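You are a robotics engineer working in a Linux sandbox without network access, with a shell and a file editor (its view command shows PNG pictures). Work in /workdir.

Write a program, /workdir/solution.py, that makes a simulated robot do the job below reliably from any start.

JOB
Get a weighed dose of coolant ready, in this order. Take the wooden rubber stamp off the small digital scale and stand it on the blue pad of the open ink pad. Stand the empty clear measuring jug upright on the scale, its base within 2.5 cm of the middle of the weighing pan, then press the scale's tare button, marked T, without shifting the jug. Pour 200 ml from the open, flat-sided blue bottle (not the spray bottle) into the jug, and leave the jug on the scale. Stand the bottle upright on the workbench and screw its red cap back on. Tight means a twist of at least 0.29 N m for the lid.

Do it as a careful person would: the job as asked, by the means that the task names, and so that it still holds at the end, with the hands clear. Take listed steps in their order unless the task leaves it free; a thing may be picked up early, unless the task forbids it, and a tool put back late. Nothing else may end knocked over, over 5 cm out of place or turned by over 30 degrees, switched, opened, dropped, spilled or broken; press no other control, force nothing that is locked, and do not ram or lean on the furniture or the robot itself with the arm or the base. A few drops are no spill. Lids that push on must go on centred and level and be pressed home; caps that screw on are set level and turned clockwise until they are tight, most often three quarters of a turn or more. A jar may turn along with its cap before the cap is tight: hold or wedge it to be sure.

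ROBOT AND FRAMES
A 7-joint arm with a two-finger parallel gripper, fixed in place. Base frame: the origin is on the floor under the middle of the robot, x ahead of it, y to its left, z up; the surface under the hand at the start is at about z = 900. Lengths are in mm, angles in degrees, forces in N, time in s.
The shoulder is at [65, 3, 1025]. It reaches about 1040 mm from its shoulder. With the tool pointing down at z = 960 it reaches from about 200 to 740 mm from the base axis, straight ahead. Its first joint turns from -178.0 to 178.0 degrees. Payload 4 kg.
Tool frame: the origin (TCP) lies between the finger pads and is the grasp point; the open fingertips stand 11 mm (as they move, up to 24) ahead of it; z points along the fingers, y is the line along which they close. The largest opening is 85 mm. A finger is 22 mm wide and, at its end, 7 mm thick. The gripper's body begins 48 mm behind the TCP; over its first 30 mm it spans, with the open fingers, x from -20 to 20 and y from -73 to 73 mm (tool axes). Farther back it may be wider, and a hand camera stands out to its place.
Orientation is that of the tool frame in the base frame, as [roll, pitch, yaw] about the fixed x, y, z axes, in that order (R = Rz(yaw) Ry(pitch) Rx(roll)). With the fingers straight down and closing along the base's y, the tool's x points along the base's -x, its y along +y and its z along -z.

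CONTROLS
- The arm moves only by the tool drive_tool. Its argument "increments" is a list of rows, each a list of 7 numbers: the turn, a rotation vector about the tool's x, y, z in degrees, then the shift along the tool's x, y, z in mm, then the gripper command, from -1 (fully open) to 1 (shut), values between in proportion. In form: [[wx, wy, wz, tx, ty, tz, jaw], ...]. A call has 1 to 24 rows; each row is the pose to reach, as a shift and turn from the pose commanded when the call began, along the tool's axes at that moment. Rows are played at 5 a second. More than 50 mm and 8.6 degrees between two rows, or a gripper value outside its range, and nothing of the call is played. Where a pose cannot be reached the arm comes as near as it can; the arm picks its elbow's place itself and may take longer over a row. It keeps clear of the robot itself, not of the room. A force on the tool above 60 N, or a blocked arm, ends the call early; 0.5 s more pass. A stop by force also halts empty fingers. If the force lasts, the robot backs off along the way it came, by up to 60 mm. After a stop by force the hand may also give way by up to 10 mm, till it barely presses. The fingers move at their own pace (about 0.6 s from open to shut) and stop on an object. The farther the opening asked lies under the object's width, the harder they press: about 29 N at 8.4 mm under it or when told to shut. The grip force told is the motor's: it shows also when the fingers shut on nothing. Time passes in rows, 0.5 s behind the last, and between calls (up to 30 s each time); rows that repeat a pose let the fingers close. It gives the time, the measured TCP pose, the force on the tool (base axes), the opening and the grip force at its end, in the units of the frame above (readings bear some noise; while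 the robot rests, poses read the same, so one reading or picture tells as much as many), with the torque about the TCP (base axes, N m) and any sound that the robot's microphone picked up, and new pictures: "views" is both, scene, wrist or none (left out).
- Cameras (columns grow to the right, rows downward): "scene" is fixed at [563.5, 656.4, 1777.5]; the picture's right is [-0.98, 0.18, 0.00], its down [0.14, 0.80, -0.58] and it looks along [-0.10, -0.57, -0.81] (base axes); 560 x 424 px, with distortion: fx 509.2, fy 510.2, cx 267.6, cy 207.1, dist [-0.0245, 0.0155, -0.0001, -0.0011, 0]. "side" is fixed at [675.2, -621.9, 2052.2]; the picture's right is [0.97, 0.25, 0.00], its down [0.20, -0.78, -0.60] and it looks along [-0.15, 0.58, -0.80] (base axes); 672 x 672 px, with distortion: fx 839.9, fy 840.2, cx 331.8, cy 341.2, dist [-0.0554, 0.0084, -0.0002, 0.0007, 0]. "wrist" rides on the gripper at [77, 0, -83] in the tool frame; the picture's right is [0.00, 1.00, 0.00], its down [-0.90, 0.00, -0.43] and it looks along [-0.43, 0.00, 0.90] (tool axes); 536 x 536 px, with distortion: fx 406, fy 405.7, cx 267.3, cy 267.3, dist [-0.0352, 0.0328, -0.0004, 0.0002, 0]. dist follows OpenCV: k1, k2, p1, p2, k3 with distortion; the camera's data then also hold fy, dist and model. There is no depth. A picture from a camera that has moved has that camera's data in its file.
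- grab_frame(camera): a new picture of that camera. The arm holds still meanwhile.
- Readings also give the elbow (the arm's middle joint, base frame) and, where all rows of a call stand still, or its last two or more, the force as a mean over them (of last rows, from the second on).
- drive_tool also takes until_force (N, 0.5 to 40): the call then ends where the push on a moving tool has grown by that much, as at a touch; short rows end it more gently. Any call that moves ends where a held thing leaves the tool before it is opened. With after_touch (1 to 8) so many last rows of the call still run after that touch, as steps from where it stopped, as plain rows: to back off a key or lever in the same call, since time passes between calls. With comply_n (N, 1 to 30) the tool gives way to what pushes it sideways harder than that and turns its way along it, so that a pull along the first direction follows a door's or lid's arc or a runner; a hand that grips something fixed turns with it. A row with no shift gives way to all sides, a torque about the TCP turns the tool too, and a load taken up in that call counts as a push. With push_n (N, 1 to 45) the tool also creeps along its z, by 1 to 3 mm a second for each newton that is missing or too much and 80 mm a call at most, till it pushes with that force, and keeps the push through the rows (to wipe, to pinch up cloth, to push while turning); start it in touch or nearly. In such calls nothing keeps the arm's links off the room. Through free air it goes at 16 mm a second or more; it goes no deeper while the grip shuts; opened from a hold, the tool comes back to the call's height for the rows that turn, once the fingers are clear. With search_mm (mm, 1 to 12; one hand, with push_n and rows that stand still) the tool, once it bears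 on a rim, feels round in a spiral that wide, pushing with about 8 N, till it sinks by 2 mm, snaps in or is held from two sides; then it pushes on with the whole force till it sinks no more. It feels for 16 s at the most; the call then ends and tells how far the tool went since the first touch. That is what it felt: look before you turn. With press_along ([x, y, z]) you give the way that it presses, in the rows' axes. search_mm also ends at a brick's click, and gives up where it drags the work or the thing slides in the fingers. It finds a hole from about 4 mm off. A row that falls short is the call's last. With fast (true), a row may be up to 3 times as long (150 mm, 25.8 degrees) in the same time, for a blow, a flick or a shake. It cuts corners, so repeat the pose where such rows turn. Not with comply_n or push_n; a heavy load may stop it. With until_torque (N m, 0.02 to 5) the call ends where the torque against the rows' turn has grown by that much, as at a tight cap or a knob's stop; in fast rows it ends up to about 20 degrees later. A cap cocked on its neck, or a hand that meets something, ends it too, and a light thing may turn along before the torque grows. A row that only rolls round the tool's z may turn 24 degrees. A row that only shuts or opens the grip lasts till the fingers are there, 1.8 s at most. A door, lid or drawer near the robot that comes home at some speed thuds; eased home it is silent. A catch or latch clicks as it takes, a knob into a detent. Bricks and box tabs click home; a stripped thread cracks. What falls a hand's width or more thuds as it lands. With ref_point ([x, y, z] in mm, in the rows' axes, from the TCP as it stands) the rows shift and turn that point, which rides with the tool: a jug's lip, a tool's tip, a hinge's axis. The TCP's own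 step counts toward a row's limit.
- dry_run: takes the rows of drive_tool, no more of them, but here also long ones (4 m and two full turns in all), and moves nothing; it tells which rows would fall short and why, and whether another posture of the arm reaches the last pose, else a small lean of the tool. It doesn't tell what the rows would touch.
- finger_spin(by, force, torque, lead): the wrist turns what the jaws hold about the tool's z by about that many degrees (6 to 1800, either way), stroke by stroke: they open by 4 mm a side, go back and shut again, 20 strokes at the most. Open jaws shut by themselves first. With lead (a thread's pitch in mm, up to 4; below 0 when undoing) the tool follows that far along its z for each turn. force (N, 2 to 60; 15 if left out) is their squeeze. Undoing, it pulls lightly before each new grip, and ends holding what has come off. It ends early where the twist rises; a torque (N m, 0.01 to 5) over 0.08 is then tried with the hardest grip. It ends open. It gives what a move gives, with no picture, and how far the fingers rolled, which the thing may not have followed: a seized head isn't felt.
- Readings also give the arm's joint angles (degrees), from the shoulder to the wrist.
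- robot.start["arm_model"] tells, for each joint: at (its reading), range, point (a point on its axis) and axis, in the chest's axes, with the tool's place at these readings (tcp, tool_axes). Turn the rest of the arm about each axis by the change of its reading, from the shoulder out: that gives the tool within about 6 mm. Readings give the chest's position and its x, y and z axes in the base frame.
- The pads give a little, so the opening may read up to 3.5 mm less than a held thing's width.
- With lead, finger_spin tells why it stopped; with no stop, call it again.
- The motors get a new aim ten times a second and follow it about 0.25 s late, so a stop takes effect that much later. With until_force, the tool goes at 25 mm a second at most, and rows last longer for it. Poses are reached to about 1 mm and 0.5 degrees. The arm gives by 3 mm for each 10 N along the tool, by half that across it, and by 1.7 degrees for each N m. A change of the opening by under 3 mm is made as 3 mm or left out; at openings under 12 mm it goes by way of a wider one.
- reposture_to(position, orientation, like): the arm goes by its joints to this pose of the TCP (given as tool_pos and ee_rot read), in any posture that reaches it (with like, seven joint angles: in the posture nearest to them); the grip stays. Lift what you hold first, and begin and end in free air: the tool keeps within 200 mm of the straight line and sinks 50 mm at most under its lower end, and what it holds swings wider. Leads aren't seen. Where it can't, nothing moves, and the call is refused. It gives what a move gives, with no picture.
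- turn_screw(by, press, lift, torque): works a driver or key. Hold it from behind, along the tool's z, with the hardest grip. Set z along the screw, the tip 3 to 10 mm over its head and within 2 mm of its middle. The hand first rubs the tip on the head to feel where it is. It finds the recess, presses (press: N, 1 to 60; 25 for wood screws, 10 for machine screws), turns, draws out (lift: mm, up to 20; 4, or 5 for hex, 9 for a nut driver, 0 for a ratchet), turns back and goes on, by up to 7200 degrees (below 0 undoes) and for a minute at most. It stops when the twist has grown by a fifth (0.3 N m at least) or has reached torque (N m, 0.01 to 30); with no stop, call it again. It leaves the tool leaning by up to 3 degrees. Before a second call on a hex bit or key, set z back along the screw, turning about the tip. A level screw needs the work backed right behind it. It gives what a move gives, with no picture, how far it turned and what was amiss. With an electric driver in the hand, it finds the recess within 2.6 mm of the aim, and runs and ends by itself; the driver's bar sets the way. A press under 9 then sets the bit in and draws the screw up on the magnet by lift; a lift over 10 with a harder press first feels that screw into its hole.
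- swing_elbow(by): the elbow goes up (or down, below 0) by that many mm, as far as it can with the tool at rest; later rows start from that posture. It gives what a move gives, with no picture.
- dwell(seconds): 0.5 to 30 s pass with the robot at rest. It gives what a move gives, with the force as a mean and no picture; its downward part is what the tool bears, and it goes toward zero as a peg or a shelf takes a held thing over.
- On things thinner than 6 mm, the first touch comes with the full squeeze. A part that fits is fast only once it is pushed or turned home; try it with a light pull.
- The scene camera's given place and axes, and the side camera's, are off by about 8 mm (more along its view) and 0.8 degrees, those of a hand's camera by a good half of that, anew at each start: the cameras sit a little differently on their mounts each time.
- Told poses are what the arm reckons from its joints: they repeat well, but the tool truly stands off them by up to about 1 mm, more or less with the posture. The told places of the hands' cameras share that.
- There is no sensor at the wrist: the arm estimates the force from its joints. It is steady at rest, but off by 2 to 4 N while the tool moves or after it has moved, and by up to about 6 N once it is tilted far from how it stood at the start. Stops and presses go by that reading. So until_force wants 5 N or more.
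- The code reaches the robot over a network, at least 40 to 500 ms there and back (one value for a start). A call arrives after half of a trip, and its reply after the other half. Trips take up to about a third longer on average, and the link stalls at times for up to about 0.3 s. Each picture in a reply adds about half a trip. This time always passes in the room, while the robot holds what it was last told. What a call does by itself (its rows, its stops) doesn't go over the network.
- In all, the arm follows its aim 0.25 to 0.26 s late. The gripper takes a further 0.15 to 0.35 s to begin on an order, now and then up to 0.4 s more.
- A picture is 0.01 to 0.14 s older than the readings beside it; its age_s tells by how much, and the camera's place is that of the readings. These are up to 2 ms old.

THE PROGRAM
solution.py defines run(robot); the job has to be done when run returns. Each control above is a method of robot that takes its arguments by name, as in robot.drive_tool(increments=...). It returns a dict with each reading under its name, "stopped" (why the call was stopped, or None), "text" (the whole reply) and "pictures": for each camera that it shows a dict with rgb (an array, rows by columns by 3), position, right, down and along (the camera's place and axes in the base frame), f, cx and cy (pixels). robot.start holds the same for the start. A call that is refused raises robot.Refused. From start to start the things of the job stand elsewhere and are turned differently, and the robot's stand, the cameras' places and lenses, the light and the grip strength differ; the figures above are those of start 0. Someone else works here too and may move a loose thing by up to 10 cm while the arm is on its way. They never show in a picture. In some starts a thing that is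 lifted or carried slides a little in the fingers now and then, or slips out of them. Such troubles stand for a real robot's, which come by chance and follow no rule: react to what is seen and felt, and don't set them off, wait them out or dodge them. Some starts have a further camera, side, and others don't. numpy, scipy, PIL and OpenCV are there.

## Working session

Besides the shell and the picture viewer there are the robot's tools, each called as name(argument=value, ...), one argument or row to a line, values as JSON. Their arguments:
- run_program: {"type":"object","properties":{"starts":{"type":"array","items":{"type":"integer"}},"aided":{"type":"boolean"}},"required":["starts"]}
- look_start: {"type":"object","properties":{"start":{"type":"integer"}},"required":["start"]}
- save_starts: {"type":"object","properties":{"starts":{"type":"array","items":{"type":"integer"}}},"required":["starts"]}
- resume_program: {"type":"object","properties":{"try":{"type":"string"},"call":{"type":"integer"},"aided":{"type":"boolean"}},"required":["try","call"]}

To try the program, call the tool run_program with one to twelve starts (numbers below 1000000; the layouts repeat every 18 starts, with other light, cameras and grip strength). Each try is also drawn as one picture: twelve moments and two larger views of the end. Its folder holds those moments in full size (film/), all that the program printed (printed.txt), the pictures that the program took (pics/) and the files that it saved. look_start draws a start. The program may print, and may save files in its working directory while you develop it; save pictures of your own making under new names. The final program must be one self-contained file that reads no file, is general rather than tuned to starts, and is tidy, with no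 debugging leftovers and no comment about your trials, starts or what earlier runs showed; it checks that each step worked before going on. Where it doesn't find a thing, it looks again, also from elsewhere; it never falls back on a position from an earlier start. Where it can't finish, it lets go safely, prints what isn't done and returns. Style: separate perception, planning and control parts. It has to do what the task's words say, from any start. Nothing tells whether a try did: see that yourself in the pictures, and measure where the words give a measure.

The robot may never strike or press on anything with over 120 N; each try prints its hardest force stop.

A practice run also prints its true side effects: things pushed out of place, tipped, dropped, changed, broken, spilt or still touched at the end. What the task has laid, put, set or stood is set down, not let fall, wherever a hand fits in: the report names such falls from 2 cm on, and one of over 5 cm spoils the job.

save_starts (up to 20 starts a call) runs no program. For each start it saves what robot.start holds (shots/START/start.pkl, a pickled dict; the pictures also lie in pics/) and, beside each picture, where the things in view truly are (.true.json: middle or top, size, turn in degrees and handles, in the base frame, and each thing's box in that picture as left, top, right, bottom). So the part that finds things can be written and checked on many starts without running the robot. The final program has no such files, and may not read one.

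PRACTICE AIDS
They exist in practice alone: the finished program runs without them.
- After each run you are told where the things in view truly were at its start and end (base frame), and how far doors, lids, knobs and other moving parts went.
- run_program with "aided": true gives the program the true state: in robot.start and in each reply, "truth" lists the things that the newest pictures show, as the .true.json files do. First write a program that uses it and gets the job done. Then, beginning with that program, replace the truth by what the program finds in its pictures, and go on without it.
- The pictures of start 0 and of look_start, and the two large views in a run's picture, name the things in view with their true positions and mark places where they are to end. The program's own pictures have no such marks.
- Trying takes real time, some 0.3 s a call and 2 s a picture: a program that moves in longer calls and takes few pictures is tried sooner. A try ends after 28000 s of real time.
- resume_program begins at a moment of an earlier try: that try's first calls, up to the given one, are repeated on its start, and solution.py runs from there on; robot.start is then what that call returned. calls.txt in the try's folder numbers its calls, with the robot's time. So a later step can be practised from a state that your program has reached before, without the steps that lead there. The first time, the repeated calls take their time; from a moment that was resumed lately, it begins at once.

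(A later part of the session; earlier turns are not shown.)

```bash
cd /workdir && cat src/10_perception.py src/15_display.py
```

```text
# ======================================================================================
# Perception
# ======================================================================================

# The tones of a picture are its lightness, warmth and greenness, as logarithms and with the
# bench's wood at zero. A cue weighs them so that a thing stands out from what lies round it.
# LINE is the cue for edges that may show light or dark, as those of clear things do.
GREY, DARK, BLUE, BROWN, RED, LINE = (0, -8, 0), (-3, 0, 0), (0, -3, 0), (0, 6, 0), (0, 0, -6), ()

# How a thing looks. `body` lists convex parts, whose joint outline shows by `cue`, and `marks`
# lists further outlines (cue, points). The points `probes` have tones between the two `tones`.
# After a turn by `period` the thing looks the same.
Looks = namedtuple("Looks", "cue body marks probes tones period")
Fit = namedtuple("Fit", "score frame good")


def loft(*sections):
    return [np.vstack(pair) for pair in zip(sections, sections[1:])]


def ball(radius, z):
    return np.vstack([ring(radius * np.cos(angle), z + radius * np.sin(angle)) for angle in np.linspace(-1.4, 1.4, 11)])


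BLUISH, REDDISH = ((-4, -4, -0.6), (0.5, -0.62, 0.12)), ((-4, 0.15, -2), (0.4, 3, -0.22))
WOODEN = ((-0.6, -0.14, -0.08), (0.5, 0.2, 0.08))
JUG_RIM = loft(ring(58.5, JUG_HEIGHT), ring(7, 144, (-64.5, 0)))
JUG_HANDLE = [*loft(slab(40, 23, 2, 131, (77, 0)), slab(33, 21, 2, 138, (74.5, 0))),
              *loft(slab(10, 20, 3, 31, (93, 0)), slab(10, 22, 3, 124, (95, 0)))]
LOOKS = {
    "scale": Looks(GREY, loft(*(slab(218, 167, 18, z, (-16.5, 0)) for z in (10, PAN_HEIGHT))),
                   [(DARK, ring(9.25, 20, BUTTON[:2])), (LINE, slab(25, 61, 0.5, DISPLAY[2], DISPLAY[:2]))],
                   ring(62, PAN_HEIGHT), ((-1, -0.6, -0.15), (1.2, -0.14, 0.05)), 360),
    "stamp": Looks(BROWN, [*loft(slab(60, 30, 2, 4), slab(60, 30, 2, 22)), *loft(ring(10, 22), ring(8, 50)),
                           ball(16.5, KNOB_HEIGHT)],
                   [], ring(9, KNOB_HEIGHT), ((-1.8, 0.14, -0.2), (0.6, 1.2, 0.08)), 180),
    "pad": Looks(DARK, loft(*(slab(110, 144, 3, z, (0, 36)) for z in (0, 11))), [(BLUE, slab(96, 58, 1, PAD_HEIGHT))],
                 slab(80, 46, 20, PAD_HEIGHT), BLUISH, 360),
    "jug": Looks(LINE, loft(ring(50, 0), ring(58.5, JUG_HEIGHT)),
                 [(LINE, part) for part in (ring(48.3, 4), *JUG_RIM, *JUG_HANDLE)],
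                 ring(35, 70), ((-0.9, -0.45, -0.1), (0.8, 0.05, 0.08)), 360),
    "bottle": Looks(BLUE, loft(slab(116, 57, 20, 6), slab(116, 57, 20, 140), slab(108, 52, 20, 157),
                               slab(80, 47, 20, 171), slab(62, 43, 20, 187), ring(17.5, 198), ring(17, 209.5)),
                    [(LINE, ring(17, 209.5))], slab(70, 24, 12, 168), BLUISH, 180),
    "cap": Looks(RED, [np.vstack([ring(20, 0), ring(20, 19), ring(18.3, 21.5)])], [], ring(9, 20), REDDISH, 0),
    "spray": Looks(BLUE, loft(slab(80, 52, 24, 5), slab(80, 52, 24, 85), ring(14, 170)), [],
                   ring(10, 140), BLUISH, 180),
    "folder": Looks(RED, [apply(shift(z=46) @ turn("x", 90), np.vstack([ring(12, -51), ring(12, 51)]))], [],
                    ring(7, 50), REDDISH, 180),
}
OTHER_ATTITUDES = {"cap": [shift(z=CAP_HOME)]}      # how else than standing a thing may come to rest
FINGERTIP = Looks(DARK, [np.vstack([slab(width, 7, 0.5, z) for width, z in ((22, -12), (21.5, -3), (17.5, -0.4))])],
                  [], ring(1, -5), None, 0)


class View:
    """A picture, with the frame of the camera that took it."""

    def __init__(self, picture):
        self.frame = shift(*picture["position"])
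        axes = np.column_stack([picture["right"], picture["down"], picture["along"]])
        self.frame[:3, :3] = Rotation.from_matrix(axes).as_matrix()
        self.told = self.frame
        self.focus = np.array([picture["f"], picture.get("fy", picture["f"])])
        self.centre = np.array([picture["cx"], picture["cy"]])
        self.bulge = picture.get("dist", (0, 0))[:2]
        red, green, blue = cv2.split(np.log(picture["rgb"] + np.float32(6)))
        self.tones = cv2.merge([green, red - blue, green - (red + blue) / 2])
        self.clear = np.ones_like(green)        # 0 where the hand or its load is in the way

    def _swell(self, flat):
        square = np.minimum(flat[..., :1] ** 2 + flat[..., 1:] ** 2, 1)
        return 1 + square * (self.bulge[0] + square * self.bulge[1])

    def project(self, points):
        local = apply(inv(self.frame), points)
        flat = local[..., :2] / np.maximum(local[..., 2:], 10)
        return self.centre + self.focus * flat * self._swell(flat)

    def rays(self, pixels):
        """The directions, in the camera's axes, in which these pixels look."""
        flat = (pixels - self.centre) / self.focus
        return np.pad(flat / self._swell(flat / self._swell(flat)), ((0, 0), (0, 1)), constant_values=1)

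    def mm_per_pixel(self, point):
        return norm(point - self.frame[:3, 3]) / self.focus[0]

    def covers(self, frame):
        return sample(self.clear, self.project([frame[:3, 3]]))[0] > 0.5

    def shows(self, tones):
        """1 where the picture is clear and has tones between these two."""
        low, high = np.float32(tones)
        return self.clear * (cv2.inRange(cv2.blur(self.tones, (3, 3)), low, high) > 0)

    def paint(self, mask, part, value):
        cv2.fillConvexPoly(mask, cv2.convexHull(self.project(part).round().astype(np.int32)), value)

    def hide(self, part):
        self.paint(self.clear, part, 0)

    def outline(self, part):
        """Points along the outline of a convex part, and its outward normals in the picture."""
        corners = part[cv2.convexHull(np.float32(self.project(part)), returnPoints=False)[:, 0]]
        corners = np.vstack([corners, corners[:1]])
        run = np.append(0, np.cumsum(norm(np.diff(corners, axis=0), axis=1)))
        stops = np.linspace(0, run[-1], int(3.5 * np.sqrt(run[-1])), endpoint=False)
        points, ahead = (np.column_stack([np.interp(stops + lead, run, column) for column in corners.T])
                         for lead in (0, 0.5))
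        return points, unit(self.project(ahead) - self.project(points))[:, ::-1] * [1, -1]

    def edges(self, looks, frame):
        """The edges (cue, points, normals) that a thing at this frame would show."""
        parts = [apply(frame, part) for part in looks.body]
        points, normals = (np.vstack(pieces) for pieces in zip(*map(self.outline, parts)))
        if len(parts) > 1:
            cover = np.zeros_like(self.clear)
            for part in parts:
                self.paint(cover, part, 1)
            outer = sample(cover, self.project(points) + 2.5 * normals) < 0.5
            points, normals = points[outer], normals[outer]
        return [(looks.cue, points, normals)] + [(cue, *self.outline(apply(frame, mark))) for cue, mark in looks.marks]


def sample(image, pixels):
    """The values of an image at these pixels; 0 outside it."""
    grid = np.float32(pixels).reshape(len(pixels), -1, 2)
    return cv2.remap(image, grid, None, cv2.INTER_LINEAR).reshape(pixels.shape[:-1] + image.shape[2:])


def level_grid(middle, reach, step):
    """A square of level points about a point."""
    steps = np.arange(-round(reach / step), round(reach / step) + 1) * step
    return np.stack(np.meshgrid(steps, steps, [0], indexing="ij"), -1)[:, :, 0] + middle


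class Matcher:
    """Fits the edges of one thing to some views."""

    COARSE = 8.0

    def __init__(self, looks, views):
        self.looks, self.views = looks, views
        self.radius = norm(np.vstack(looks.body + [mark for _, mark in looks.marks])[:, :2], axis=1).max()
        self._fields = {}

    def _field(self, view, cue, blur):
        """At each pixel, the drop in a cue, or for LINE the doubled direction across any line."""
        if (view, cue, blur) not in self._fields:
            image = cv2.transform(view.tones, np.float32([cue or (1, 0.5, 0)]))
            image = cv2.GaussianBlur(image, (0, 0), blur if cue else 1)
            x, y = (cv2.Sobel(image, -1, *order, scale=0.125) for order in ((1, 0), (0, 1)))
            if cue:
                field = cv2.merge([x, y]) * np.float32(-2.5 * np.hypot(blur, 1.3))
            else:
                strength = cv2.GaussianBlur(x * x + y * y, (0, 0), 1.5) + 0.012 ** 2
                field = cv2.GaussianBlur(cv2.merge([x * x - y * y, 2 * x * y]) / strength[..., None], (0, 0), blur)
            self._fields[view, cue, blur] = field
        return self._fields[view, cue, blur]

    def _views_of(self, frame):
        middle = apply(frame, self.looks.probes.mean(0))
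        return [view for view in self.views if np.abs(view.project(middle) - view.centre).max()
                < view.centre[0] + self.radius / view.mm_per_pixel(middle)]

    def _evidence(self, frame, moves, step):
        """After each of some small moves of a frame: how many edge points fit, and of how many."""
        total, count = np.zeros(len(moves)), np.full(len(moves), 1.0)
        for view in self._views_of(frame):
            blur = 2.0 ** np.clip(np.round(np.log2(0.5 * step / view.mm_per_pixel(frame[:3, 3]))), 0, 3)
            for cue, points, normals in view.edges(self.looks, frame):
                pixels = view.project(apply(moves, points))
                x, y = normals.T
                facing = normals if cue else np.column_stack([x * x - y * y, 2 * x * y])
                answer = np.einsum("mni,ni->mn", sample(self._field(view, cue, blur), pixels), facing)
                seen = sample(view.clear, pixels)
                total += (seen * (answer / (1 + np.abs(answer)) if cue else answer)).sum(1)
                count += (0.92 * seen + 0.08).sum(1)
        return total, count

    def scores(self, frame, moves, step):
        """How well the edges fit, up to 1."""
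        return np.divide(*self._evidence(frame, moves, step))

    def tone_share(self, points, unseen=0):
        """For each set of probe points, the share that has the thing's tones; `unseen` if hidden."""
        hits, seen = 3.0 * unseen, np.full(len(points), 3.0)
        for view in self.views:
            pixels = view.project(points)
            hits, seen = hits + sample(view.shows(self.looks.tones), pixels).sum(1), seen + sample(view.clear, pixels).sum(1)
        return hits / seen

    def refine(self, frame, steps=(4, 2, 1, 0.4), plane=None):
        """The best fit near a frame, and its score. It moves in the x-y plane of `plane`."""
        for step in steps:
            pivot = shift(*frame[:3, 3]) if plane is None else plane
            turns = [0] if not self.looks.period and tilt_of(frame) < 45 else range(-2, 3)
            moves = pivot @ np.array([shift(x * step, y * step) @ turn("z", angle * step * 70 / self.radius)
                                      for x in range(-2, 3) for y in range(-2, 3) for angle in turns]) @ inv(pivot)
            scores = self.scores(frame, moves, step)
            frame = moves[scores.argmax()] @ frame
        return frame, scores.max()

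    def _best_turn(self, frame, period):
        turned = [shift(*frame[:3, 3]) @ turn("z", angle) @ shift(*-frame[:3, 3]) @ frame
                  for angle in range(0, period or 1, 6)]
        total, count = np.hstack([self._evidence(candidate, np.eye(4)[None], 3) for candidate in turned])
        total[0] += 5       # in doubt, leave it as it is
        return turned[np.argmax(total - 0.15 * count)]

    def search(self, spots, attitude):
        """The best fits, with their scores, of a thing in this attitude at any of the spots."""
        period = self.looks.period if tilt_of(attitude) < 45 else 360
        yaws = range(0, period, 15) if period and self.looks.cue else [0]
        tiles = np.unique(spots // 200, axis=0, return_inverse=True)[1].ravel()
        scores = np.zeros((len(spots), len(yaws)))
        for tile, (column, yaw) in itertools.product(set(tiles), enumerate(yaws)):
            middle = spots[tiles == tile].mean(0)
            moves = np.array([shift(*spot - middle) for spot in spots[tiles == tile]])
            scores[tiles == tile, column] = self.scores(standing(middle, yaw) @ attitude, moves, self.COARSE)
        fits = []
        while len(fits) < 6 and scores.max(initial=0) > 0:
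            row, column = np.unravel_index(scores.argmax(), scores.shape)
            scores[norm(spots - spots[row], axis=1) < 20] = 0
            rough, _ = self.refine(standing(spots[row], yaws[column]) @ attitude, (6, 3, 1.5))
            fits.append(self.refine(self._best_turn(rough, period)))
        return sorted(fits, key=lambda fit: -fit[1])


def wood_tones(views):
    """The tones of the bench: the warmer half of all that is light and neither red nor green."""
    tones = np.vstack([view.tones[::4, ::4].reshape(-1, 3) for view in views])
    tones = tones[(tones[:, 0] > 4.3) & (np.abs(tones[:, 1] - 0.2) < 0.5) & (np.abs(tones[:, 2] - 0.03) < 0.12)]
    warmth = np.uint8(250 * (tones[:, 1] + 0.3))
    return np.median(tones[warmth > cv2.threshold(warmth, 0, 1, cv2.THRESH_OTSU)[0]], 0)


def match_grain(views, reach=25):
    """Pairs of pixels, in two views each, that show the same mark in the bench's wood."""
    woods = [view.shows(WOODEN) for view in views]

    def patch(i, spot, half):
        pixels = views[i].project(level_grid(spot, half, 1))
        light = sample(views[i].tones, pixels)[..., 0]
        return cv2.GaussianBlur(light, (0, 0), 1.2) - cv2.GaussianBlur(light, (0, 0), 5)

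    for i, view in enumerate(views):
        inner = cv2.erode(woods[i], np.ones((27, 27)), borderValue=0).astype(np.uint8)
        light = cv2.GaussianBlur(view.tones[..., 0], (0, 0), 1.5)
        corners = cv2.goodFeaturesToTrack(light, 60, 0.02, 14, mask=inner, blockSize=9)
        for pixel in [] if corners is None else corners:
            spot = on_bench(view.frame, view.rays(pixel))[0]
            for j in range(len(views)):
                if j != i and sample(woods[j], views[j].project(spot + ring(18, 0))).mean() > 0.95:
                    likeness = cv2.matchTemplate(patch(j, spot, 16 + reach), patch(i, spot, 16), cv2.TM_CCOEFF_NORMED)
                    _, best, _, (y, x) = cv2.minMaxLoc(cv2.resize(likeness, None, None, 5, 5, cv2.INTER_CUBIC))
                    if best > 0.8:
                        offset = (np.array([x, y]) - 2) / 5 - reach
                        yield i, pixel, j, views[j].project([spot + np.append(offset, 0)])


def on_bench(frames, rays):
    """Where rays, given in their cameras' axes, meet the bench."""
    ways = (frames[..., :3, :3] @ rays[..., None])[..., 0]
    return frames[..., :3, 3] + ways * ((BENCH - frames[..., 2, 3]) / ways[..., 2])[..., None]


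class BenchMap:
    """Where some views show the bench's top."""

    STEP = 10.0

    def __init__(self, views):
        self.grid = level_grid((300, 0, BENCH), 1000, self.STEP)
        wooden, seen = np.sum([[sample(image, view.project(self.grid)) for image in (view.shows(WOODEN), view.clear)]
                               for view in views], 0)
        self.wood = cv2.morphologyEx(np.uint8(wooden > 0.5), cv2.MORPH_CLOSE, np.ones((4, 4)))
        _, labels, stats, _ = cv2.connectedComponentsWithStats(self.wood)
        agreed = (labels == 1 + stats[1:, cv2.CC_STAT_AREA].argmax()) & (wooden > 0.6 * seen)
        broad = cv2.morphologyEx(np.uint8(agreed), cv2.MORPH_OPEN, np.ones((6, 6)))
        self.edge = cv2.convexHull(np.float32(self.grid[broad > 0, :2]))

    def depth(self, spots):
        """How far each spot lies within the bench's edge."""
        return np.array([cv2.pointPolygonTest(self.edge, spot[:2], True) for spot in spots])

    def bare(self, spots, radius, known):
        """Which spots have only wood within the radius, but for what stood at the known points."""
        wood = self.wood | np.any([norm(self.grid - point, axis=-1) < 105 for point in known], 0)
        free = self.STEP * cv2.distanceTransform(wood, cv2.DIST_L2, 5)
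        cells = np.clip(((spots - self.grid[0, 0])[:, :2] / self.STEP).round(), 0, len(self.grid) - 1).astype(int)
        return np.minimum(free[cells[:, 0], cells[:, 1]], self.depth(spots)) > radius


def ground(places, spots):
    """The spots, set onto the bench or onto the pan or pad that lies there."""
    spots = np.array(spots, float)
    spots[:, 2] = BENCH
    for name, (half, height) in SUPPORTS.items():
        if name in places:
            spots[(np.abs(apply(inv(places[name]), spots)[:, :2]) < half).all(1), 2] = BENCH + height
    return spots


class Eyes:
    """Finds the things in the pictures of the hand's camera."""

    LEAST_SCORE = {"scale": 0.38, "stamp": 0.38, "pad": 0.38, "jug": 0.33, "bottle": 0.38, "cap": 0.38,
                   "spray": 0.3, "folder": 0.38}

    def __init__(self):
        self.wood = None
        self.mount = np.eye(4)      # the hand's camera, in the frame in which it is said to be
        self.overviews, self.bench = [], None
        self.leeway = 0             # with more of it, a search takes poorer fits

    def hand_view(self, picture, gap, load=()):
        """`load` holds convex parts, in the tool's frame, round a thing in the hand."""
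        view = View(picture)
        view.frame = view.told @ self.mount
        view.tones -= self.wood
        for part in [*finger_parts(gap), *load]:
            view.hide(apply(view.told @ inv(WRIST_CAMERA), part))
        return view

    def take_in(self, pictures):
        """Keep these pictures as the overviews, and learn the wood's tones from them."""
        self.wood = wood_tones([View(picture) for picture in pictures])
        self.overviews = [self.hand_view(picture, OPEN) for picture in pictures]
        self.bench = BenchMap(self.overviews)

    def calibrate(self, pictures):
        """Find how the camera really sits on the hand, from pictures taken with the hand open.

        Marks in the wood must come out at the same place from all sides, and the fingertips where
        they are.
        """
        self.take_in(pictures)
        views = self.overviews
        pairs = [(i, views[i].rays(a)[0], j, views[j].rays(b)[0]) for i, a, j, b in match_grain(views)]
        if len(pairs) < 30:
            return False
        first, first_rays, second, second_rays = map(np.array, zip(*pairs))
        blurred = View({**pictures[0], "rgb": np.mean([picture["rgb"] for picture in pictures], 0, np.float32)})

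        def tamed(misses):
            return misses / (1 + (misses / 0.8) ** 2) ** 0.25

        def grain_misses(offset):
            frames = np.array([view.told for view in views]) @ nudge(offset)
            gaps = on_bench(frames[first], first_rays) - on_bench(frames[second], second_rays)
            return np.append(tamed(gaps[:, :2]), offset / [4, 4, 7, 0.3, 0.3, 0.3])

        def all_misses(offset):
            blurred.frame = WRIST_CAMERA @ nudge(offset)
            return np.append(grain_misses(offset), np.tile(tamed(0.25 * (blurred.project(tips) - tip_pixels)), 30))

        rough = least_squares(grain_misses, np.zeros(6)).x
        blurred.frame = WRIST_CAMERA @ nudge(rough)
        tips = np.array([(0, side * (OPEN / 2 + 3.5), fingertip_reach(OPEN)) for side in (1, -1)])
        fits = [Matcher(FINGERTIP, [blurred]).refine(shift(*tip), (1, 0.5, 0.2, 0.1)) for tip in tips]
        tip_pixels = blurred.project([frame[:3, 3] for frame, _ in fits])
        self.mount = nudge(least_squares(all_misses, rough).x)
        self.take_in(pictures)
        return True

    def _accepts(self, name, matcher, frame, score):
        tones = matcher.tone_share(apply(frame, matcher.looks.probes)[None], unseen=1)[0]
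        return score > self.LEAST_SCORE[name] and tones > 0.35

    def fit(self, name, views, guess):
        """The frame of a thing that stands about at the guess, or None."""
        matcher = Matcher(LOOKS[name], views)
        frame, score = matcher.refine(guess)
        return frame if self._accepts(name, matcher, frame, score) else None

    def _search(self, name, views, places, middle, reach, attitude):
        """The best fits within reach of a point, and whether each is good enough.

        The thing must be over the bench, and not where `places` has another one.
        """
        others = {other: frame for other, frame in places.items() if other != name}
        matcher = Matcher(LOOKS[name], views)
        spots = ground(others, level_grid(middle, reach, matcher.COARSE).reshape(-1, 3))
        probes = apply(attitude, LOOKS[name].probes)
        probes = ring(norm(probes[:, :2], axis=1).mean(), probes[:, 2].mean(), count=8)
        shares = np.concatenate([matcher.tone_share(chunk[:, None] + probes) for chunk in np.array_split(spots, 3)])
        spots = spots[shares > 0.3]
        shares = shares[shares > 0.3] * (self.bench.depth(spots) > -30)
        for other in () if name in SUPPORTS else others.keys() - SUPPORTS:
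            shares[norm(spots + attitude[:3, 3] - others[other][:3, 3], axis=1) < 38] = 0
        fits = matcher.search(spots[shares > 0.75 * shares.max(initial=0)], attitude)
        margin = 0.03 * max(3 - self.leeway, 0)
        return [Fit(score, frame, self._accepts(name, matcher, frame, score - margin)) for frame, score in fits]

    def _candidates(self, name, views, places, middle=(300, 0, BENCH), reach=850):
        attitudes = [np.eye(4)] + (OTHER_ATTITUDES.get(name, []) if name in places else [])
        fits = [fit for attitude in attitudes for fit in self._search(name, views, places, middle, reach, attitude)]
        return sorted(fits, key=lambda fit: -fit.score)

    def find(self, name, views, places, *region):
        """The frame of a thing anywhere on the bench, or within a region (middle, reach), or None."""
        return next((fit.frame for fit in self._candidates(name, views, places, *region) if fit.good), None)

    def hunches(self, name, views, places):
        """The frames, best first, at which a closer look might find a thing."""
        frames = []
        for fit in self._candidates(name, views, places):
            if all(apart(fit.frame, frame)[0] > 120 for frame in frames):
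                frames.append(fit.frame)
        return frames

    def find_all(self):
        """The frames of the things that the overviews show."""
        places = {}
        for name in ("scale", "pad", "stamp", "bottle", "cap", "jug", "folder"):
            found = self.find(name, self.overviews, places)
            if found is not None:
                places[name] = found
        if "folder" in places and inv(places["folder"])[0, 3] > 0:
            places["folder"] = places["folder"] @ turn("z", 180)
        spray = self.find("spray", self.overviews, places, places["pad"][:3, 3], 330) if "pad" in places else None
        if spray is not None and min(apart(spray, frame)[0] for frame in places.values()) > 85:
            places["spray"] = spray
        return places

    def held_cap(self, picture, gap, grip):
        """The frame of the cap in the fingers, which may have slid from this grip."""
        view = self.hand_view(picture, gap)
        guess = view.told @ inv(WRIST_CAMERA) @ inv(grip)
        frame, score = Matcher(LOOKS["cap"], [view]).refine(guess, (3, 2, 1, 0.5, 0.25), guess @ turn("x", 90))
        return frame if score > 0.3 else guess

    def has_moved(self, name, view, places):
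        """Whether a view shows a thing away from its place."""
        found = self.find(name, [view], places, places[name][:3, 3], 115)
        return found is not None and apart(found, places[name])[0] > 12

    @staticmethod
    def jug_has_moved(picture, places):
        """Whether a fixed camera shows the jug away from its place on the scale."""
        view = View(picture)
        view.tones -= wood_tones([view])
        scale, score = Matcher(LOOKS["scale"], [view]).refine(places["scale"], (12, 6, 3, 1.5))
        place = scale @ inv(places["scale"]) @ places["jug"]
        spots = level_grid(place[:3, 3], 110, Matcher.COARSE).reshape(-1, 3)
        fits = Matcher(LOOKS["jug"], [view]).search(spots, turn("z", yaw_of(place)))
        return any(min(score, jug_score) > 0.44 and apart(jug, place)[0] > 16 for jug, jug_score in fits[:1])


def bow(x, y, half_width, half_height, first=0, last=360):
    angles = np.radians(np.linspace(first, last, 24))
    return list(zip(x + half_width * np.cos(angles), y + half_height * np.sin(angles)))


class Display:
    """Reads the grams off the scale."""

    PIXELS_PER_MM = 3.0
    PITCH = 11.39
    SIZES = {1: 1.06, 2: 1.06, 3: 0.98}     # mm for each unit of the strokes, by the number of digits
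    STROKES = {
        "0": [bow(5.7, 8.2, 3.45, 5, 0, 180) + bow(5.7, 5.9, 3.45, 5, 180, 360) + [(9.15, 8.2)]],
        "1": [[(2.4, 11.2), (6.2, 13.1), (6.2, 1)], [(2.4, 1), (9.7, 1)]],
        "2": [bow(5.7, 10.1, 3.4, 3, 170, -35) + [(2.8, 3.2), (1.9, 1.1), (9.6, 1.1)]],
        "3": [bow(5.6, 10.3, 3.3, 2.9, 165, -100), bow(5.6, 4.1, 3.6, 3.1, 100, -165)],
        "4": [[(8.05, 1), (8.05, 13.1), (7.2, 13.1), (1.4, 4), (10.3, 3.9)]],
        "5": [[(9, 13.05), (2.7, 13.05), (2.3, 7.2)] + bow(5.7, 4.6, 3.7, 3.6, 130, -155)],
        "6": [bow(5.9, 4.6, 3.35, 3.7), bow(6, 6.9, 3.85, 6.3, 45, 215)],
        "7": [[(1.9, 12.9), (9.4, 12.9), (6.6, 8.2), (5.1, 4.6), (4.5, 1)]],
        "8": [bow(5.7, 10.4, 3.2, 2.9), bow(5.7, 4.1, 3.55, 3.3)],
        "9": [bow(5.5, 9.5, 3.35, 3.7), bow(5.4, 7.2, 3.85, 6.3, 225, 395)],
        "g": [bow(5.8, 5.5, 3.6, 4.4), [(9.8, 9.8)] + bow(6.1, 0, 3.7, 3.4, 0, -145)],
    }

    @classmethod
    def _glyph(cls, sign, blur):
        """The picture of a sign, at the size at which the display is sampled."""
        fine = 3 * cls.PIXELS_PER_MM
        lines = [np.int32(fine * (np.array(stroke) - [-0.3, 15.2]) * [1, -1]) for stroke in cls.STROKES[sign]]
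        image = cv2.polylines(np.zeros((round(20 * fine), round(12 * fine)), np.uint8), lines, False, 1)
        image = cv2.dilate(image, cv2.getStructuringElement(cv2.MORPH_ELLIPSE, (round(2.8 * fine), round(2.1 * fine))))
        return cv2.GaussianBlur(np.float32(image), (0, 0), max(blur, 0.4) * fine)[1::3, 1::3]

    @classmethod
    def _likeness(cls, ink, blur):
        """How like each sign the picture is at each place, whatever the slope of the glare."""
        glyphs = [cls._glyph(sign, blur) for sign in cls.STROKES]
        slopes = [(ramp - ramp.mean()) / norm(ramp - ramp.mean()) for ramp in np.indices(glyphs[0].shape, np.float32)]
        glyphs = [glyph - sum(slope * (slope * glyph).sum() for slope in slopes) for glyph in glyphs]
        answers = np.array([cv2.matchTemplate(ink, pattern, cv2.TM_CCOEFF_NORMED) for pattern in slopes + glyphs])
        return answers[2:] / np.sqrt(np.maximum(1 - (answers[:2] ** 2).sum(0), 0.1))

    @classmethod
    def _best_text(cls, view, scale, reach, count):
        """The likeliest number of so many digits, and the likeness of each sign of its text."""
        down, right = (np.arange(-half - reach, half + reach, cls.SIZES[count] / cls.PIXELS_PER_MM) for half in (13, 28))
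        spots = DISPLAY - np.stack(np.meshgrid(down, right, [0], indexing="ij"), -1)[:, :, 0]
        light = np.exp(sample(view.tones, view.project(apply(scale, spots)))[..., 0])
        likeness = cls._likeness(light.mean() - light, 0.62 * view.mm_per_pixel(apply(scale, DISPLAY)))
        starts = [round(cls.PIXELS_PER_MM * cls.PITCH * place) for place in [*range(count), count + 0.5]]
        cells = [likeness[:, :, start:start + likeness.shape[2] - starts[-1]] for start in starts]
        best = np.array([cell[:10].max(0) for cell in cells[:-1]] + [cells[-1][10]])
        row, column = np.unravel_index(best.sum(0).argmax(), best.shape[1:])
        return int("".join(str(cell[:10, row, column].argmax()) for cell in cells[:-1])), best[:, row, column]

    @classmethod
    def read(cls, view, scale, reach=10):
        """The grams shown within `reach` of where the display should be, or None."""
        grams, likeness = max((cls._best_text(view, scale, reach, count) for count in cls.SIZES),
                              key=lambda text: (text[1] - 0.6).sum())
        return grams if likeness.min() > 0.75 else None
```

```bash
cd /workdir && cat dev/rec.py dev/fake.py dev/logs.py tmp/t48.py tmp/t50.py tmp/t51.py tmp/t54.py; ls runs | tail -25
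```

```text
# ---------------------------------------------------------------- dev recorder
import pickle as _pk, sys as _sys, time as _time, traceback as _tb
np.set_printoptions(precision=1, suppress=True, linewidth=200)
class Rec:
    def __init__(s, robot):
        s.r = robot; s.start = robot.start; s.Refused = robot.Refused; s.log = []; s.T = {}; s.last = robot.start; s.f = open('trace.txt', 'w')
        s.note('start', {}, robot.start)
    def note(s, name, kw, rep):
        t = rep.get('truth')
        if t:
            for x in (t['things'] if isinstance(t, dict) else t): s.T[x['name']] = x
        if 'tool_pos' in rep: s.last = rep
        fr = _sys._getframe(); st = []
        while fr: st.append(fr.f_code.co_name); fr = fr.f_back
        st = [x for x in st[2:][::-1] if x[0] not in '<_' and x not in ('run', 'main', 'attempt', 'picture', 'work')]
        e = dict(name=name, where='/'.join(st), kw=kw, T=dict(s.T), rep={k: v for k, v in s.last.items() if k not in ('pictures', 'truth')}, taken=rep.get('taken'))
        e['pics'] = {c: {**p, 'rgb': cv2.imencode('.png', p['rgb'], [cv2.IMWRITE_PNG_COMPRESSION, 0])[1]} for c, p in (rep.get('pictures') or {}).items()}
        J = globals().get('JOB')
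        if J is not None and hasattr(J, 'places'): e['places'] = dict(J.places)
        s.log.append(e)
        r = s.last
        if name == 'grab_frame': line = '      picture ' + kw['camera']
        else:
            extra = [l[:150] for l in rep.get('text', '').split('\n') if l.split(':')[0] not in ('clock', 'tool_pos', 'ee_rot', 'wrist_force', 'moment', 'finger_gap', 'finger_force', 'joint angles', 'elbow', 'chest position', 'chest axes', 'mean force') and not l.startswith('joints allow')]
            line = f"{r['clock']:.1f} {name[:6]} p{r['tool_pos']} F{r['wrist_force']} Mz{r['moment'][2]} gap {r['finger_gap']}/{r['finger_force']} q{[round(x) for x in r['joint angles']]} {extra or ''}"
        if 'like' in kw: line += ' miss %.0f' % np.abs(np.subtract(kw['like'], r['joint angles'])).max()
        print(len(s.log) - 1, e['where'], line, file=s.f, flush=True)
    def __getattr__(s, name):
        f = getattr(s.r, name)
        def call(**kw):
            try: rep = f(**kw)
            except s.Refused as x:
                print('REFUSED', name, x, np.round(kw.get('like',0)), file=s.f, flush=True); raise
            s.note(name, kw, rep); return rep
        return call
_init = Job.__init__
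def _new_init(self, robot):
    global JOB
    JOB = self; _init(self, robot)
Job.__init__ = _new_init
_run = run
def run(robot):
    global REC
    REC = Rec(robot); t = _time.time()
    try: globals().get('dev_run', _run)(REC)
    except Exception: _tb.print_exc(file=_sys.stdout)
    finally:
        _pk.dump(REC.log, open('log.pkl', 'wb')); print('calls', len(REC.log), 'pictures', sum(len(e['pics']) for e in REC.log), 'clock', REC.last['clock'], 'real', round(_time.time() - t), 'cpu', round(_time.process_time()))
"""kinematic stand-in for the robot, to catch errors before a real try"""
import sys; sys.path.insert(0,'/workdir/dev')
from world import *; from truth import *
import os,time
ns=lib(); globals().update({k:v for k,v in ns.items() if k not in('start','truth')})
class Fake:
    class Refused(Exception): pass
    def __init__(s,n,P=None):
        st=start(n); s.K=Kinematics(st['chest position']); s.q=np.array(st['joint angles']); s.P=P or full(truth(n),ns); s.gap=85; s.held=None; s.t=0; s.start=s.rep(); s.start['pictures']={'wrist':0,'scene':0}; s.worst=(999,); s.g_=0; s.maxtilt=0; s.top={}; s.flips=0
    def tool(s): return s.K.forward(s.q)[0]
    def rep(s,stopped=None):
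        T=s.tool()
        if s.held: s.P[s.held]=T@s.g
        return {'tool_pos':T[:3,3],'ee_rot':Rotation.from_matrix(T[:3,:3]).as_euler('xyz',degrees=True),'joint angles':s.q,'finger_gap':s.gap,'finger_force':29,'wrist_force':[0,0,0],'moment':[0,0,0.4],'clock':s.t,'stopped':stopped,'text':stopped or '','chest position':[0,0,1024.8]}
    def check(s,trace,what):
        pl=Planner(s.K,s.P); T=s.K.forward(trace)[0]
        if what=='repose':
            s.flips+=trace[0,5]*trace[-1,5]<0
            if s.held: s.top[s.held]=max(s.top.get(s.held,0),round((T@s.g)[:,2,3].max()-900))
            sp=laden_spheres(s.held,inv(s.g),s.gap) if s.held else hand_spheres(s.gap)
            a,b=pl.sweep(T,sp,(s.held,)),pl.arm_room(trace,(s.held,)); s.worst=min(s.worst,(round(a.min()),'hand',int(a.argmin()),round(s.t)),(round(b.min()),'arm',int(b.argmin()),round(s.t)))
    def grab_frame(s,camera): return {'pictures':{camera:0}}
    def dwell(s,seconds): s.t+=seconds; return s.rep()
    def reposture_to(s,position,orientation,like):
        if os.environ.get('V'): print('   ',round(s.t),np.round(like),np.round(position))
        s.check(np.linspace(s.q,like,30),'repose'); s.t+=np.abs(s.q-like).max()/20+1; s.q=np.array(like); return s.rep()
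    def drive_tool(s,increments,**kw):
        R=np.array(increments); assert 1<=len(R)<=24
        T=s.tool(); path=np.array([T@nudge([*r[3:6],*r[:3]]) for r in R]); stop=None
        for a,b,r in zip([T,*path],path,R):
            d,an=apart(a,b); assert d<=50 and an<=(8.6 if np.abs(r[[0,1,3,4,5]]).max()>0 else 24),(d,an)
        if 'until_force' in kw and R[0,6]>.4 and kw['until_force']!=9: path=path[:-5]; stop='touch'
        if 'until_torque' in kw: stop='torque'; path=path[:20 if len(path)>20 else 6]
        tr,k=s.K.track(s.q[None],np.concatenate([path,path[-1:]])); s.q=np.clip(tr[0,-1],s.K.LOW,s.K.HIGH); dt=.2*len(R)+.7; s.t+=dt
        if s.K.slack(tr).min()<0: print('   slack',s.K.slack(tr).min().round(1),tr[0,s.K.slack(tr).argmin()].round(),round(s.t))
        want=(1-R[-1,6])*42.5
        if s.held=='bottle':
            s.rep(); s.maxtilt=max(s.maxtilt,tilt_of(s.P['bottle']))
            for _ in range(20): s.g_+=dt/20*12.3*max(tilt_of(s.P['bottle'])-69.5-s.g_/23,0)**.75
        if want==0 and s.gap>0 and not s.held:
            s.gap=0; T=s.tool()
            for n in('stamp','jug','bottle','cap'):
                if Planner(s.K,{n:s.P[n]}).room(apply(T,[[0,0,12.]]),0)<6: s.held=n; s.g=inv(T)@s.P[n]; s.gap=57 if n=='bottle' and T[2,3]<1050 else dict(stamp=31.5,jug=7,bottle=34,cap=39.5)[n]
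        elif want>0:
            if s.held and s.held!='cap':
                f=s.P[s.held]; s.P[s.held]=at_height(f,min((900,914,918),key=lambda z:abs(z-2-f[2,3])))
            s.held=None; s.gap=want
        return s.rep(stop)
class V:
    def covers(s,f): return False
class B:
    def bare(s,p,r,known):
        x,y,_=(apply(inv(F.P['folder']),p)+[-138,490,0]).T; return (x-r>-147)&(y-r>-170)
class FakeEyes:
    bench=B()
    def hand_view(s,*a): return V()
    def jug_has_moved(s,*a): return False
    def find_all(s): return dict(F.P)
    def calibrate(s,v): return True
    def fit(s,name,v,guess):
        f=F.P[name]; return f@turn('z',180) if name in('stamp','bottle') and apart(f,guess)[1]>90 else f
    def find(s,name,*a): return F.P[name]
    def held_cap(s,*a): return F.P['cap']
class FakeDisplay:
    def read(*a): return round(F.g_)
ns['Eyes']=FakeEyes; ns['Display']=FakeDisplay
def go(n,P=None):
    global F
    F=Fake(n,P); t=time.time(); notes=[]
    rs=Job.restand; po=Planner.pour
    def a(self,n,p): notes.append('restand '+n); rs(self,n,p)
    def b(self,q):
        p=po(self,q)
        if p: notes.append((p.side,int(p.last_tilt)))
        return p
    Job.restand=a; Planner.pour=b
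    try: ns['run'](F)
    finally: Job.restand=rs; Planner.pour=po
    print('==',n,'time',round(F.t),'worst',F.worst,notes,F.top,F.flips,'cpu',round(time.time()-t),flush=True)
if __name__=='__main__':
    for n in [int(a) for a in sys.argv[1:]] or range(18): go(n)
import pickle,cv2,sys,glob,numpy as np
sys.path.insert(0,'/workdir/dev')
from world import *
np.set_printoptions(precision=1,suppress=True,linewidth=200)
def load(run):
    L=pickle.load(open(f'/workdir/runs/{run}/log.pkl','rb')); return L
def pic(e,c='wrist'):
    p=dict(e['pics'][c]); p['rgb']=cv2.imdecode(p['rgb'],1); return p
def save(name,rgb): cv2.imwrite(f'/workdir/tmp/{name}.png',np.ascontiguousarray(rgb[...,::-1]))
def montage(name,ims,cols,w,labels=None):
    t=[]
    for i,im in enumerate(ims):
        im=cv2.resize(im,(w,int(w*ims[0].shape[0]/ims[0].shape[1])),interpolation=cv2.INTER_AREA if w<im.shape[1] else cv2.INTER_CUBIC)
        if im.ndim==2: im=np.dstack([im]*3)
        im=np.ascontiguousarray(im)
        if labels: cv2.putText(im,str(labels[i]),(2,12),0,.42,(255,255,0),1)
        t.append(im)
    t+=[t[0]*0]*(-len(t)%cols)
    save(name,np.vstack([np.hstack(t[i:i+cols]) for i in range(0,len(t),cols)]))
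def project(p,pts):
    R=np.array([p['right'],p['down'],p['along']]); K=np.array([[p['f'],0,p['cx']],[0,p['fy'],p['cy']],[0,0,1]])
    q=(np.atleast_2d(pts)-p['position'])@R.T
    return cv2.projectPoints(q,np.zeros(3),np.zeros(3),K,np.array(p['dist']))[0][:,0]
import sys; sys.path.insert(0,'/workdir/dev')
import fake; from fake import *
import pickle
K=Kinematics([0,0,1025]); q=K.overview(0)
class FF: pass
def test(P,tag):
    fake.F=FF(); fake.F.P=P; pl=Planner(K,P); t=time.time()
    if pl.jug_to_scale(q) is not None: return 0
    res=[]
    for lw in range(5):
        pl.leeway=lw
        if lw and pl.jug_to_scale(q) is not None: res=['rim',lw]; break
        p=pl.restand_jug(lambda s,r:B().bare(s,r,0),q)
        if p is not None:
            res=['handle',lw,'skew',round(90-abs(yaw_of(p.grip))),'lean',round(180-tilt_of(p.grip)),'then',Planner(K,{**P,'jug':p.way[-1]}).jug_to_scale(q) is not None]; break
    print(tag,apply(inv(P['folder']),P['jug'][:3,3])[:2].round(),round(norm(P['jug'][:2,3]-[60,0])),res or 'FAIL',round(time.time()-t),flush=True); return 1
if sys.argv[1]=='0': test(pickle.load(open('tmp/p20.pkl','rb'))[0],'s20')
for n in range(int(sys.argv[1]),18,2):
    rng=np.random.default_rng(n); P0=full(truth(n),ns)
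    for k in range(40):
        P=dict(P0)
        while True:
            f=shift(*rng.uniform(30,100)*turn('z',rng.uniform(0,360))[:3,0])@P['jug']
            if Planner(None,P).room(apply(f,skin('jug')),0.,('jug','stamp'))>4: break
        P['jug']=f; P['stamp']=P['pad']@shift(z=14); test(P,(n,k))
import sys; sys.path.insert(0,'/workdir/dev')
from logs import *
from scipy.spatial.transform import Rotation
def show(run,name,lo,hi,L=None):
    L=L or load(run)
    for i in range(lo,min(hi,len(L))):
        e=L[i]; r=e['rep']; t=e['T'][name]; R=Rotation.from_euler('xyz',r['ee_rot'],degrees=True).as_matrix()
        if e['pics']: print(i,'  pic',*e['pics'],'c',t['centre'],'tilt',t.get('tilt'),'yaw',t.get('yaw'),'in tool',((np.array(t['centre'])-r['tool_pos'])@R).round())
        if e['name']!='grab_frame': print(i,e['where'].replace('/drive','')[-30:],r['clock'],np.round(r['tool_pos']),'lean',round(np.degrees(np.arccos(-R[2,2]))),'F',np.round(r['wrist_force']),'gap',r['finger_gap'],round(r['finger_force']),(r.get('stopped') or '')[10:50])
if __name__=='__main__':
  for s in sys.argv[1:]:
    L=load('021_start'+s); print('==',s)
    i=[i for i,e in enumerate(L) if 'left the tool' in (e['rep'].get('stopped') or '') and 'jug' not in e['where'] and i>100][0]
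    show(0,'coolant bottle',i-4,i+8,L)
import sys; sys.path.insert(0,'/workdir/tmp')
from t50 import *
ims=[]
for s in (20,36,37,39,43,45):
    L=load(f'021_start{s}'); print('==',s)
    I=[i for i,e in enumerate(L) if e['where'].startswith('move_jug/restand')]
    g=[i for i in I if L[i]['where'].endswith('take/feel/drive')][0]
    show(0,'measuring jug',g,I[-1]+2,L)
    if s in(20,39,43): ims+=[pic(L[g-1])['rgb'],pic(next(e for e in L[g:] if 'wrist' in e['pics']))['rgb']]
montage('m',ims,6,270)
import sys,re,glob,numpy as np
for f in sorted(glob.glob('/workdir/runs/0*/trace.txt')):
    if f.split('/')[-2]<sys.argv[1]: continue
    out=[]; z0=None
    for l in open(f):
        m=re.match(r'(\d+) (\S+) ([\d.]+) \S+ p\[(.*?)\]',l)
        if not m: continue
        w=m[2]; z=float(m[4].split(',')[2])
        if w.endswith('take/grip/hold_still'): z0=z; name='neck' if 'pour/restand' in w else 'hand' if 'restand' in w else w.split('/')[0][-4:]
        if 'left the tool' in l and z0: out.append(name+':OUT'); z0=None
        if 'release/grip' in w and z0:
            d=z-z0-{'tamp':-4,'_jug':18}.get(name,0)
            if abs(d-1)>4: out.append(f'{name}:{d:.0f}')
            z0=None
    if out: print(f.split('/')[-2],*out)
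019_start2
019_start21
019_start28
019_start8
019_start9
020_start20
020_start22
020_start23
020_start24
020_start25
020_start26
020_start27
020_start29
020_start31
020_start33
020_start34
020_start46
021_start20
021_start36
021_start37
021_start39
021_start41
021_start43
021_start45
021_start48
```

```bash
cd /workdir && for r in 019_start21 020_start29; do echo == $r; grep -n -B6 -A6 "left the tool" runs/$r/trace.txt | cut -c1-330 | head -40; done
```

```text
== 019_start21
80-## confirm {'bottle': 1.8} 
81-67 pour/restand_bottle/transfer/take/come_up/advance/move/drive 132.8 drive_ p[410.1, 350.8, 1166.7] F[-0.6, 1.2, 1.2] Mz0.14 gap 64.8/0.0 q[43, 17, -2, 66, -1, 86, 8] 
82-68 pour/restand_bottle/transfer/take/come_up/confirm/look       picture wrist
83-## confirm {'bottle': 2.6} 
84-69 pour/restand_bottle/transfer/take/feel/drive 135.5 drive_ p[416.2, 358.2, 1122.2] F[-0.5, 1.0, 0.2] Mz0.14 gap 64.8/0.0 q[43, 18, -2, 72, -1, 78, 8] 
85-70 pour/restand_bottle/transfer/take/grip/hold_still 137.4 drive_ p[415.7, 358.5, 1123.8] F[-2.8, 1.5, 2.9] Mz0.14 gap 33.2/24.6 q[42, 18, -2, 72, -1, 78, 8] 
86:71 pour/restand_bottle/transfer/take/move/drive 138.9 drive_ p[415.5, 358.6, 1177.5] F[0.4, 0.4, 0.9] Mz0.03 gap 0.0/6.2 q[43, 18, -2, 62, -1, 87, 7] ['stopped in row 4: the held thing left the tool; the commanded pose is now the measured one']
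87-72 recover/wait 139.9 dwell p[415.6, 358.7, 1177.4] F[0.6, 0.5, 0.5] Mz0.03 gap 0.0/19.8 q[43, 18, -2, 62, -1, 88, 7] 
88-73 recover/go_back/rise_to/move/drive 141.1 drive_ p[415.6, 358.9, 1237.6] F[-0.5, 0.7, -0.1] Mz0.19 gap 0.0/20.8 q[43, 21, -2, 47, 0, 100, 6] 
89-74 locate/visit/grip/hold_still 142.8 drive_ p[415.1, 358.2, 1237.6] F[-0.6, 1.1, 0.7] Mz0.07 gap 84.9/0.1 q[43, 21, -2, 47, 0, 100, 6] 
90-75 locate/visit/travel/follow/repose 144.2 repost p[368.5, 311.2, 1320.7] F[-0.9, 0.6, 0.2] Mz0.09 gap 84.9/0.1 q[44, 8, -2, 51, 1, 100, 0]  miss 2
91-76 locate/look       picture wrist
92-## locate bottle moved 5 error [ 0.6 -0.7  0. ] tilt 0
--
239-## confirm {'cap': 2.3} 
240-210 tighten_cap/grip/hold_still 320.3 drive_ p[420.0, 354.3, 1177.6] F[-0.8, 1.4, 0.8] Mz0.0 gap 22.3/0.1 q[33, 32, -30, 42, 16, 109, 106] 
241-211 tighten_cap/move/drive 321.3 drive_ p[420.1, 354.3, 1167.6] F[-0.6, 1.5, 0.7] Mz0.18 gap 22.3/0.1 q[32, 31, -30, 45, 16, 107, 106] 
242-212 tighten_cap/feel/drive 324.0 drive_ p[420.2, 354.7, 1153.0] F[0.0, 0.0, 1.2] Mz0.12 gap 22.3/0.3 q[31, 31, -30, 49, 15, 104, 106] ["stopped in row 11: the force on the tool changed by as much as was asked; the commanded pose now lies on the row's line, as far along as the tool got"]
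243-213 tighten_cap/twist/hold_still 326.0 drive_ p[419.7, 353.9, 1152.2] F[1.5, -1.8, 36.4] Mz0.13 gap 24.5/5.4 q[30, 30, -30, 51, 15, 101, 105] 
244-214 tighten_cap/twist/roll 329.9 drive_ p[418.3, 353.3, 1151.3] F[-2.4, -2.2, 44.5] Mz0.19 gap 25.7/8.5 q[35, 28, -20, 52, 10, 100, 59] 
245:215 tighten_cap/twist/hold_still 331.6 drive_ p[418.7, 354.4, 1152.5] F[-0.7, 0.9, -0.7] Mz-0.03 gap 21.1/0.2 q[35, 29, -20, 50, 10, 102, 59] ['stopped in row 3: the held thing left the tool; the commanded pose is now the measured one']
246-216 tighten_cap       picture wrist
247-217 tighten_cap/go_back/grip/hold_still 333.0 drive_ p[418.5, 354.5, 1152.5] F[-0.6, 0.9, -0.6] Mz-0.02 gap 85.2/0.0 q[35, 29, -20, 50, 10, 102, 59] 
248-218 tighten_cap/go_back/rise_to/move/drive 333.9 drive_ p[418.7, 355.4, 1177.5] F[-0.1, -0.2, -0.8] Mz0.11 gap 85.2/0.0 q[36, 30, -20, 43, 10, 107, 59] 
249-219 tighten_cap/confirm/look       picture wrist
250-## confirm {'cap': 2.7} 
251-220 tighten_cap/grip/hold_still 335.9 drive_ p[418.9, 354.2, 1176.9] F[-0.8, -0.2, -0.3] Mz0.15 gap 21.7/0.1 q[36, 30, -20, 43, 10, 108, 59] 
== 020_start29
214-## confirm {'cap': 1.6} 
215-186 tighten_cap/grip/hold_still 401.9 drive_ p[505.6, 109.1, 1180.8] F[0.4, 1.2, 0.2] Mz-0.05 gap 21.2/0.0 q[-1, 23, -27, 55, 11, 104, 157] 
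216-187 tighten_cap/move/drive 403.0 drive_ p[509.9, 109.7, 1167.1] F[0.7, 1.4, -0.4] Mz-0.02 gap 21.6/0.0 q[-1, 24, -27, 56, 11, 102, 157] 
217-188 tighten_cap/feel/drive 406.2 drive_ p[509.5, 109.8, 1150.6] F[-0.4, 0.4, 1.5] Mz0.12 gap 21.6/0.1 q[-2, 23, -27, 60, 10, 99, 157] ["stopped in row 12: the force on the tool changed by as much as was asked; the commanded pose now lies on the row's line, as far along as the tool got"]
218-189 tighten_cap/twist/hold_still 408.3 drive_ p[509.0, 110.0, 1150.0] F[0.3, -0.9, 38.3] Mz0.17 gap 22.4/3.6 q[-2, 23, -27, 62, 10, 97, 157] 
219-190 tighten_cap/twist/roll 414.0 drive_ p[507.5, 111.0, 1149.0] F[-3.6, -0.9, 44.9] Mz0.47 gap 24.5/7.1 q[3, 21, -18, 63, 6, 96, 111] 
220:191 tighten_cap/twist/hold_still 415.9 drive_ p[508.2, 108.9, 1150.7] F[-0.1, 0.6, -0.5] Mz-0.17 gap 21.2/0.1 q[3, 22, -18, 61, 6, 98, 110] ['stopped in row 3: the held thing left the tool; the commanded pose is now the measured one']
221-192 tighten_cap       picture wrist
222-193 tighten_cap/go_back/grip/hold_still 418.5 drive_ p[508.2, 109.2, 1151.0] F[-0.1, 0.7, -0.5] Mz-0.15 gap 85.2/0.1 q[3, 22, -18, 61, 6, 98, 110] 
223-194 tighten_cap/go_back/rise_to/move/drive 419.7 drive_ p[508.5, 109.6, 1180.2] F[0.3, 1.1, 0.2] Mz-0.07 gap 85.2/0.0 q[4, 23, -18, 54, 7, 104, 110] 
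224-195 tighten_cap/confirm/look       picture wrist
225-## confirm {'cap': 0.7} 
226-196 tighten_cap/grip/hold_still 422.2 drive_ p[508.3, 109.3, 1180.1] F[0.1, 1.1, 0.6] Mz-0.06 gap 21.6/0.1 q[4, 23, -18, 54, 7, 104, 110] 
```

```bash
cd /workdir && python tmp/t54.py 019; python tmp/t50.py 41 48 2>&1 | cut -c1-200
```

```text
019_start14 pour:10
019_start15 _jug:9 _jug:-15 pour:15
019_start19 pour:8
019_start2 pour:12
019_start21 neck:OUT neck:8 pour:7 p_on:OUT
019_start8 _jug:-18
019_start9 pour:6
020_start24 pour:23
020_start27 tamp:7
020_start29 p_on:OUT
020_start31 neck:17
020_start33 pour:12
021_start20 pour:15 pour:14 pour:OUT pour:10
021_start36 hand:OUT pour:11 pour:6 pour:9 pour:OUT
021_start37 pour:6 pour:6 pour:OUT
021_start41 pour:20 pour:8
021_start45 hand:OUT neck:18 pour:7 pour:11 pour:OUT
== 41
Traceback (most recent call last):
  File "/workdir/tmp/t50.py", line 13, in <module>
    i=[i for i,e in enumerate(L) if 'left the tool' in (e['rep'].get('stopped') or '') and 'jug' not in e['where'] and i>100][0]
      ~~~~~~~~~~~~~~~~~~~~~~~~~~~~~~~~~~~~~~~~~~~~~~~~~~~~~~~~~~~~~~~~~~~~~~~~~~~~~~~~~~~~~~~~~~~~~~~~~~~~~~~~~~~~~~~~~~~~~~~^^^
IndexError: list index out of range
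```

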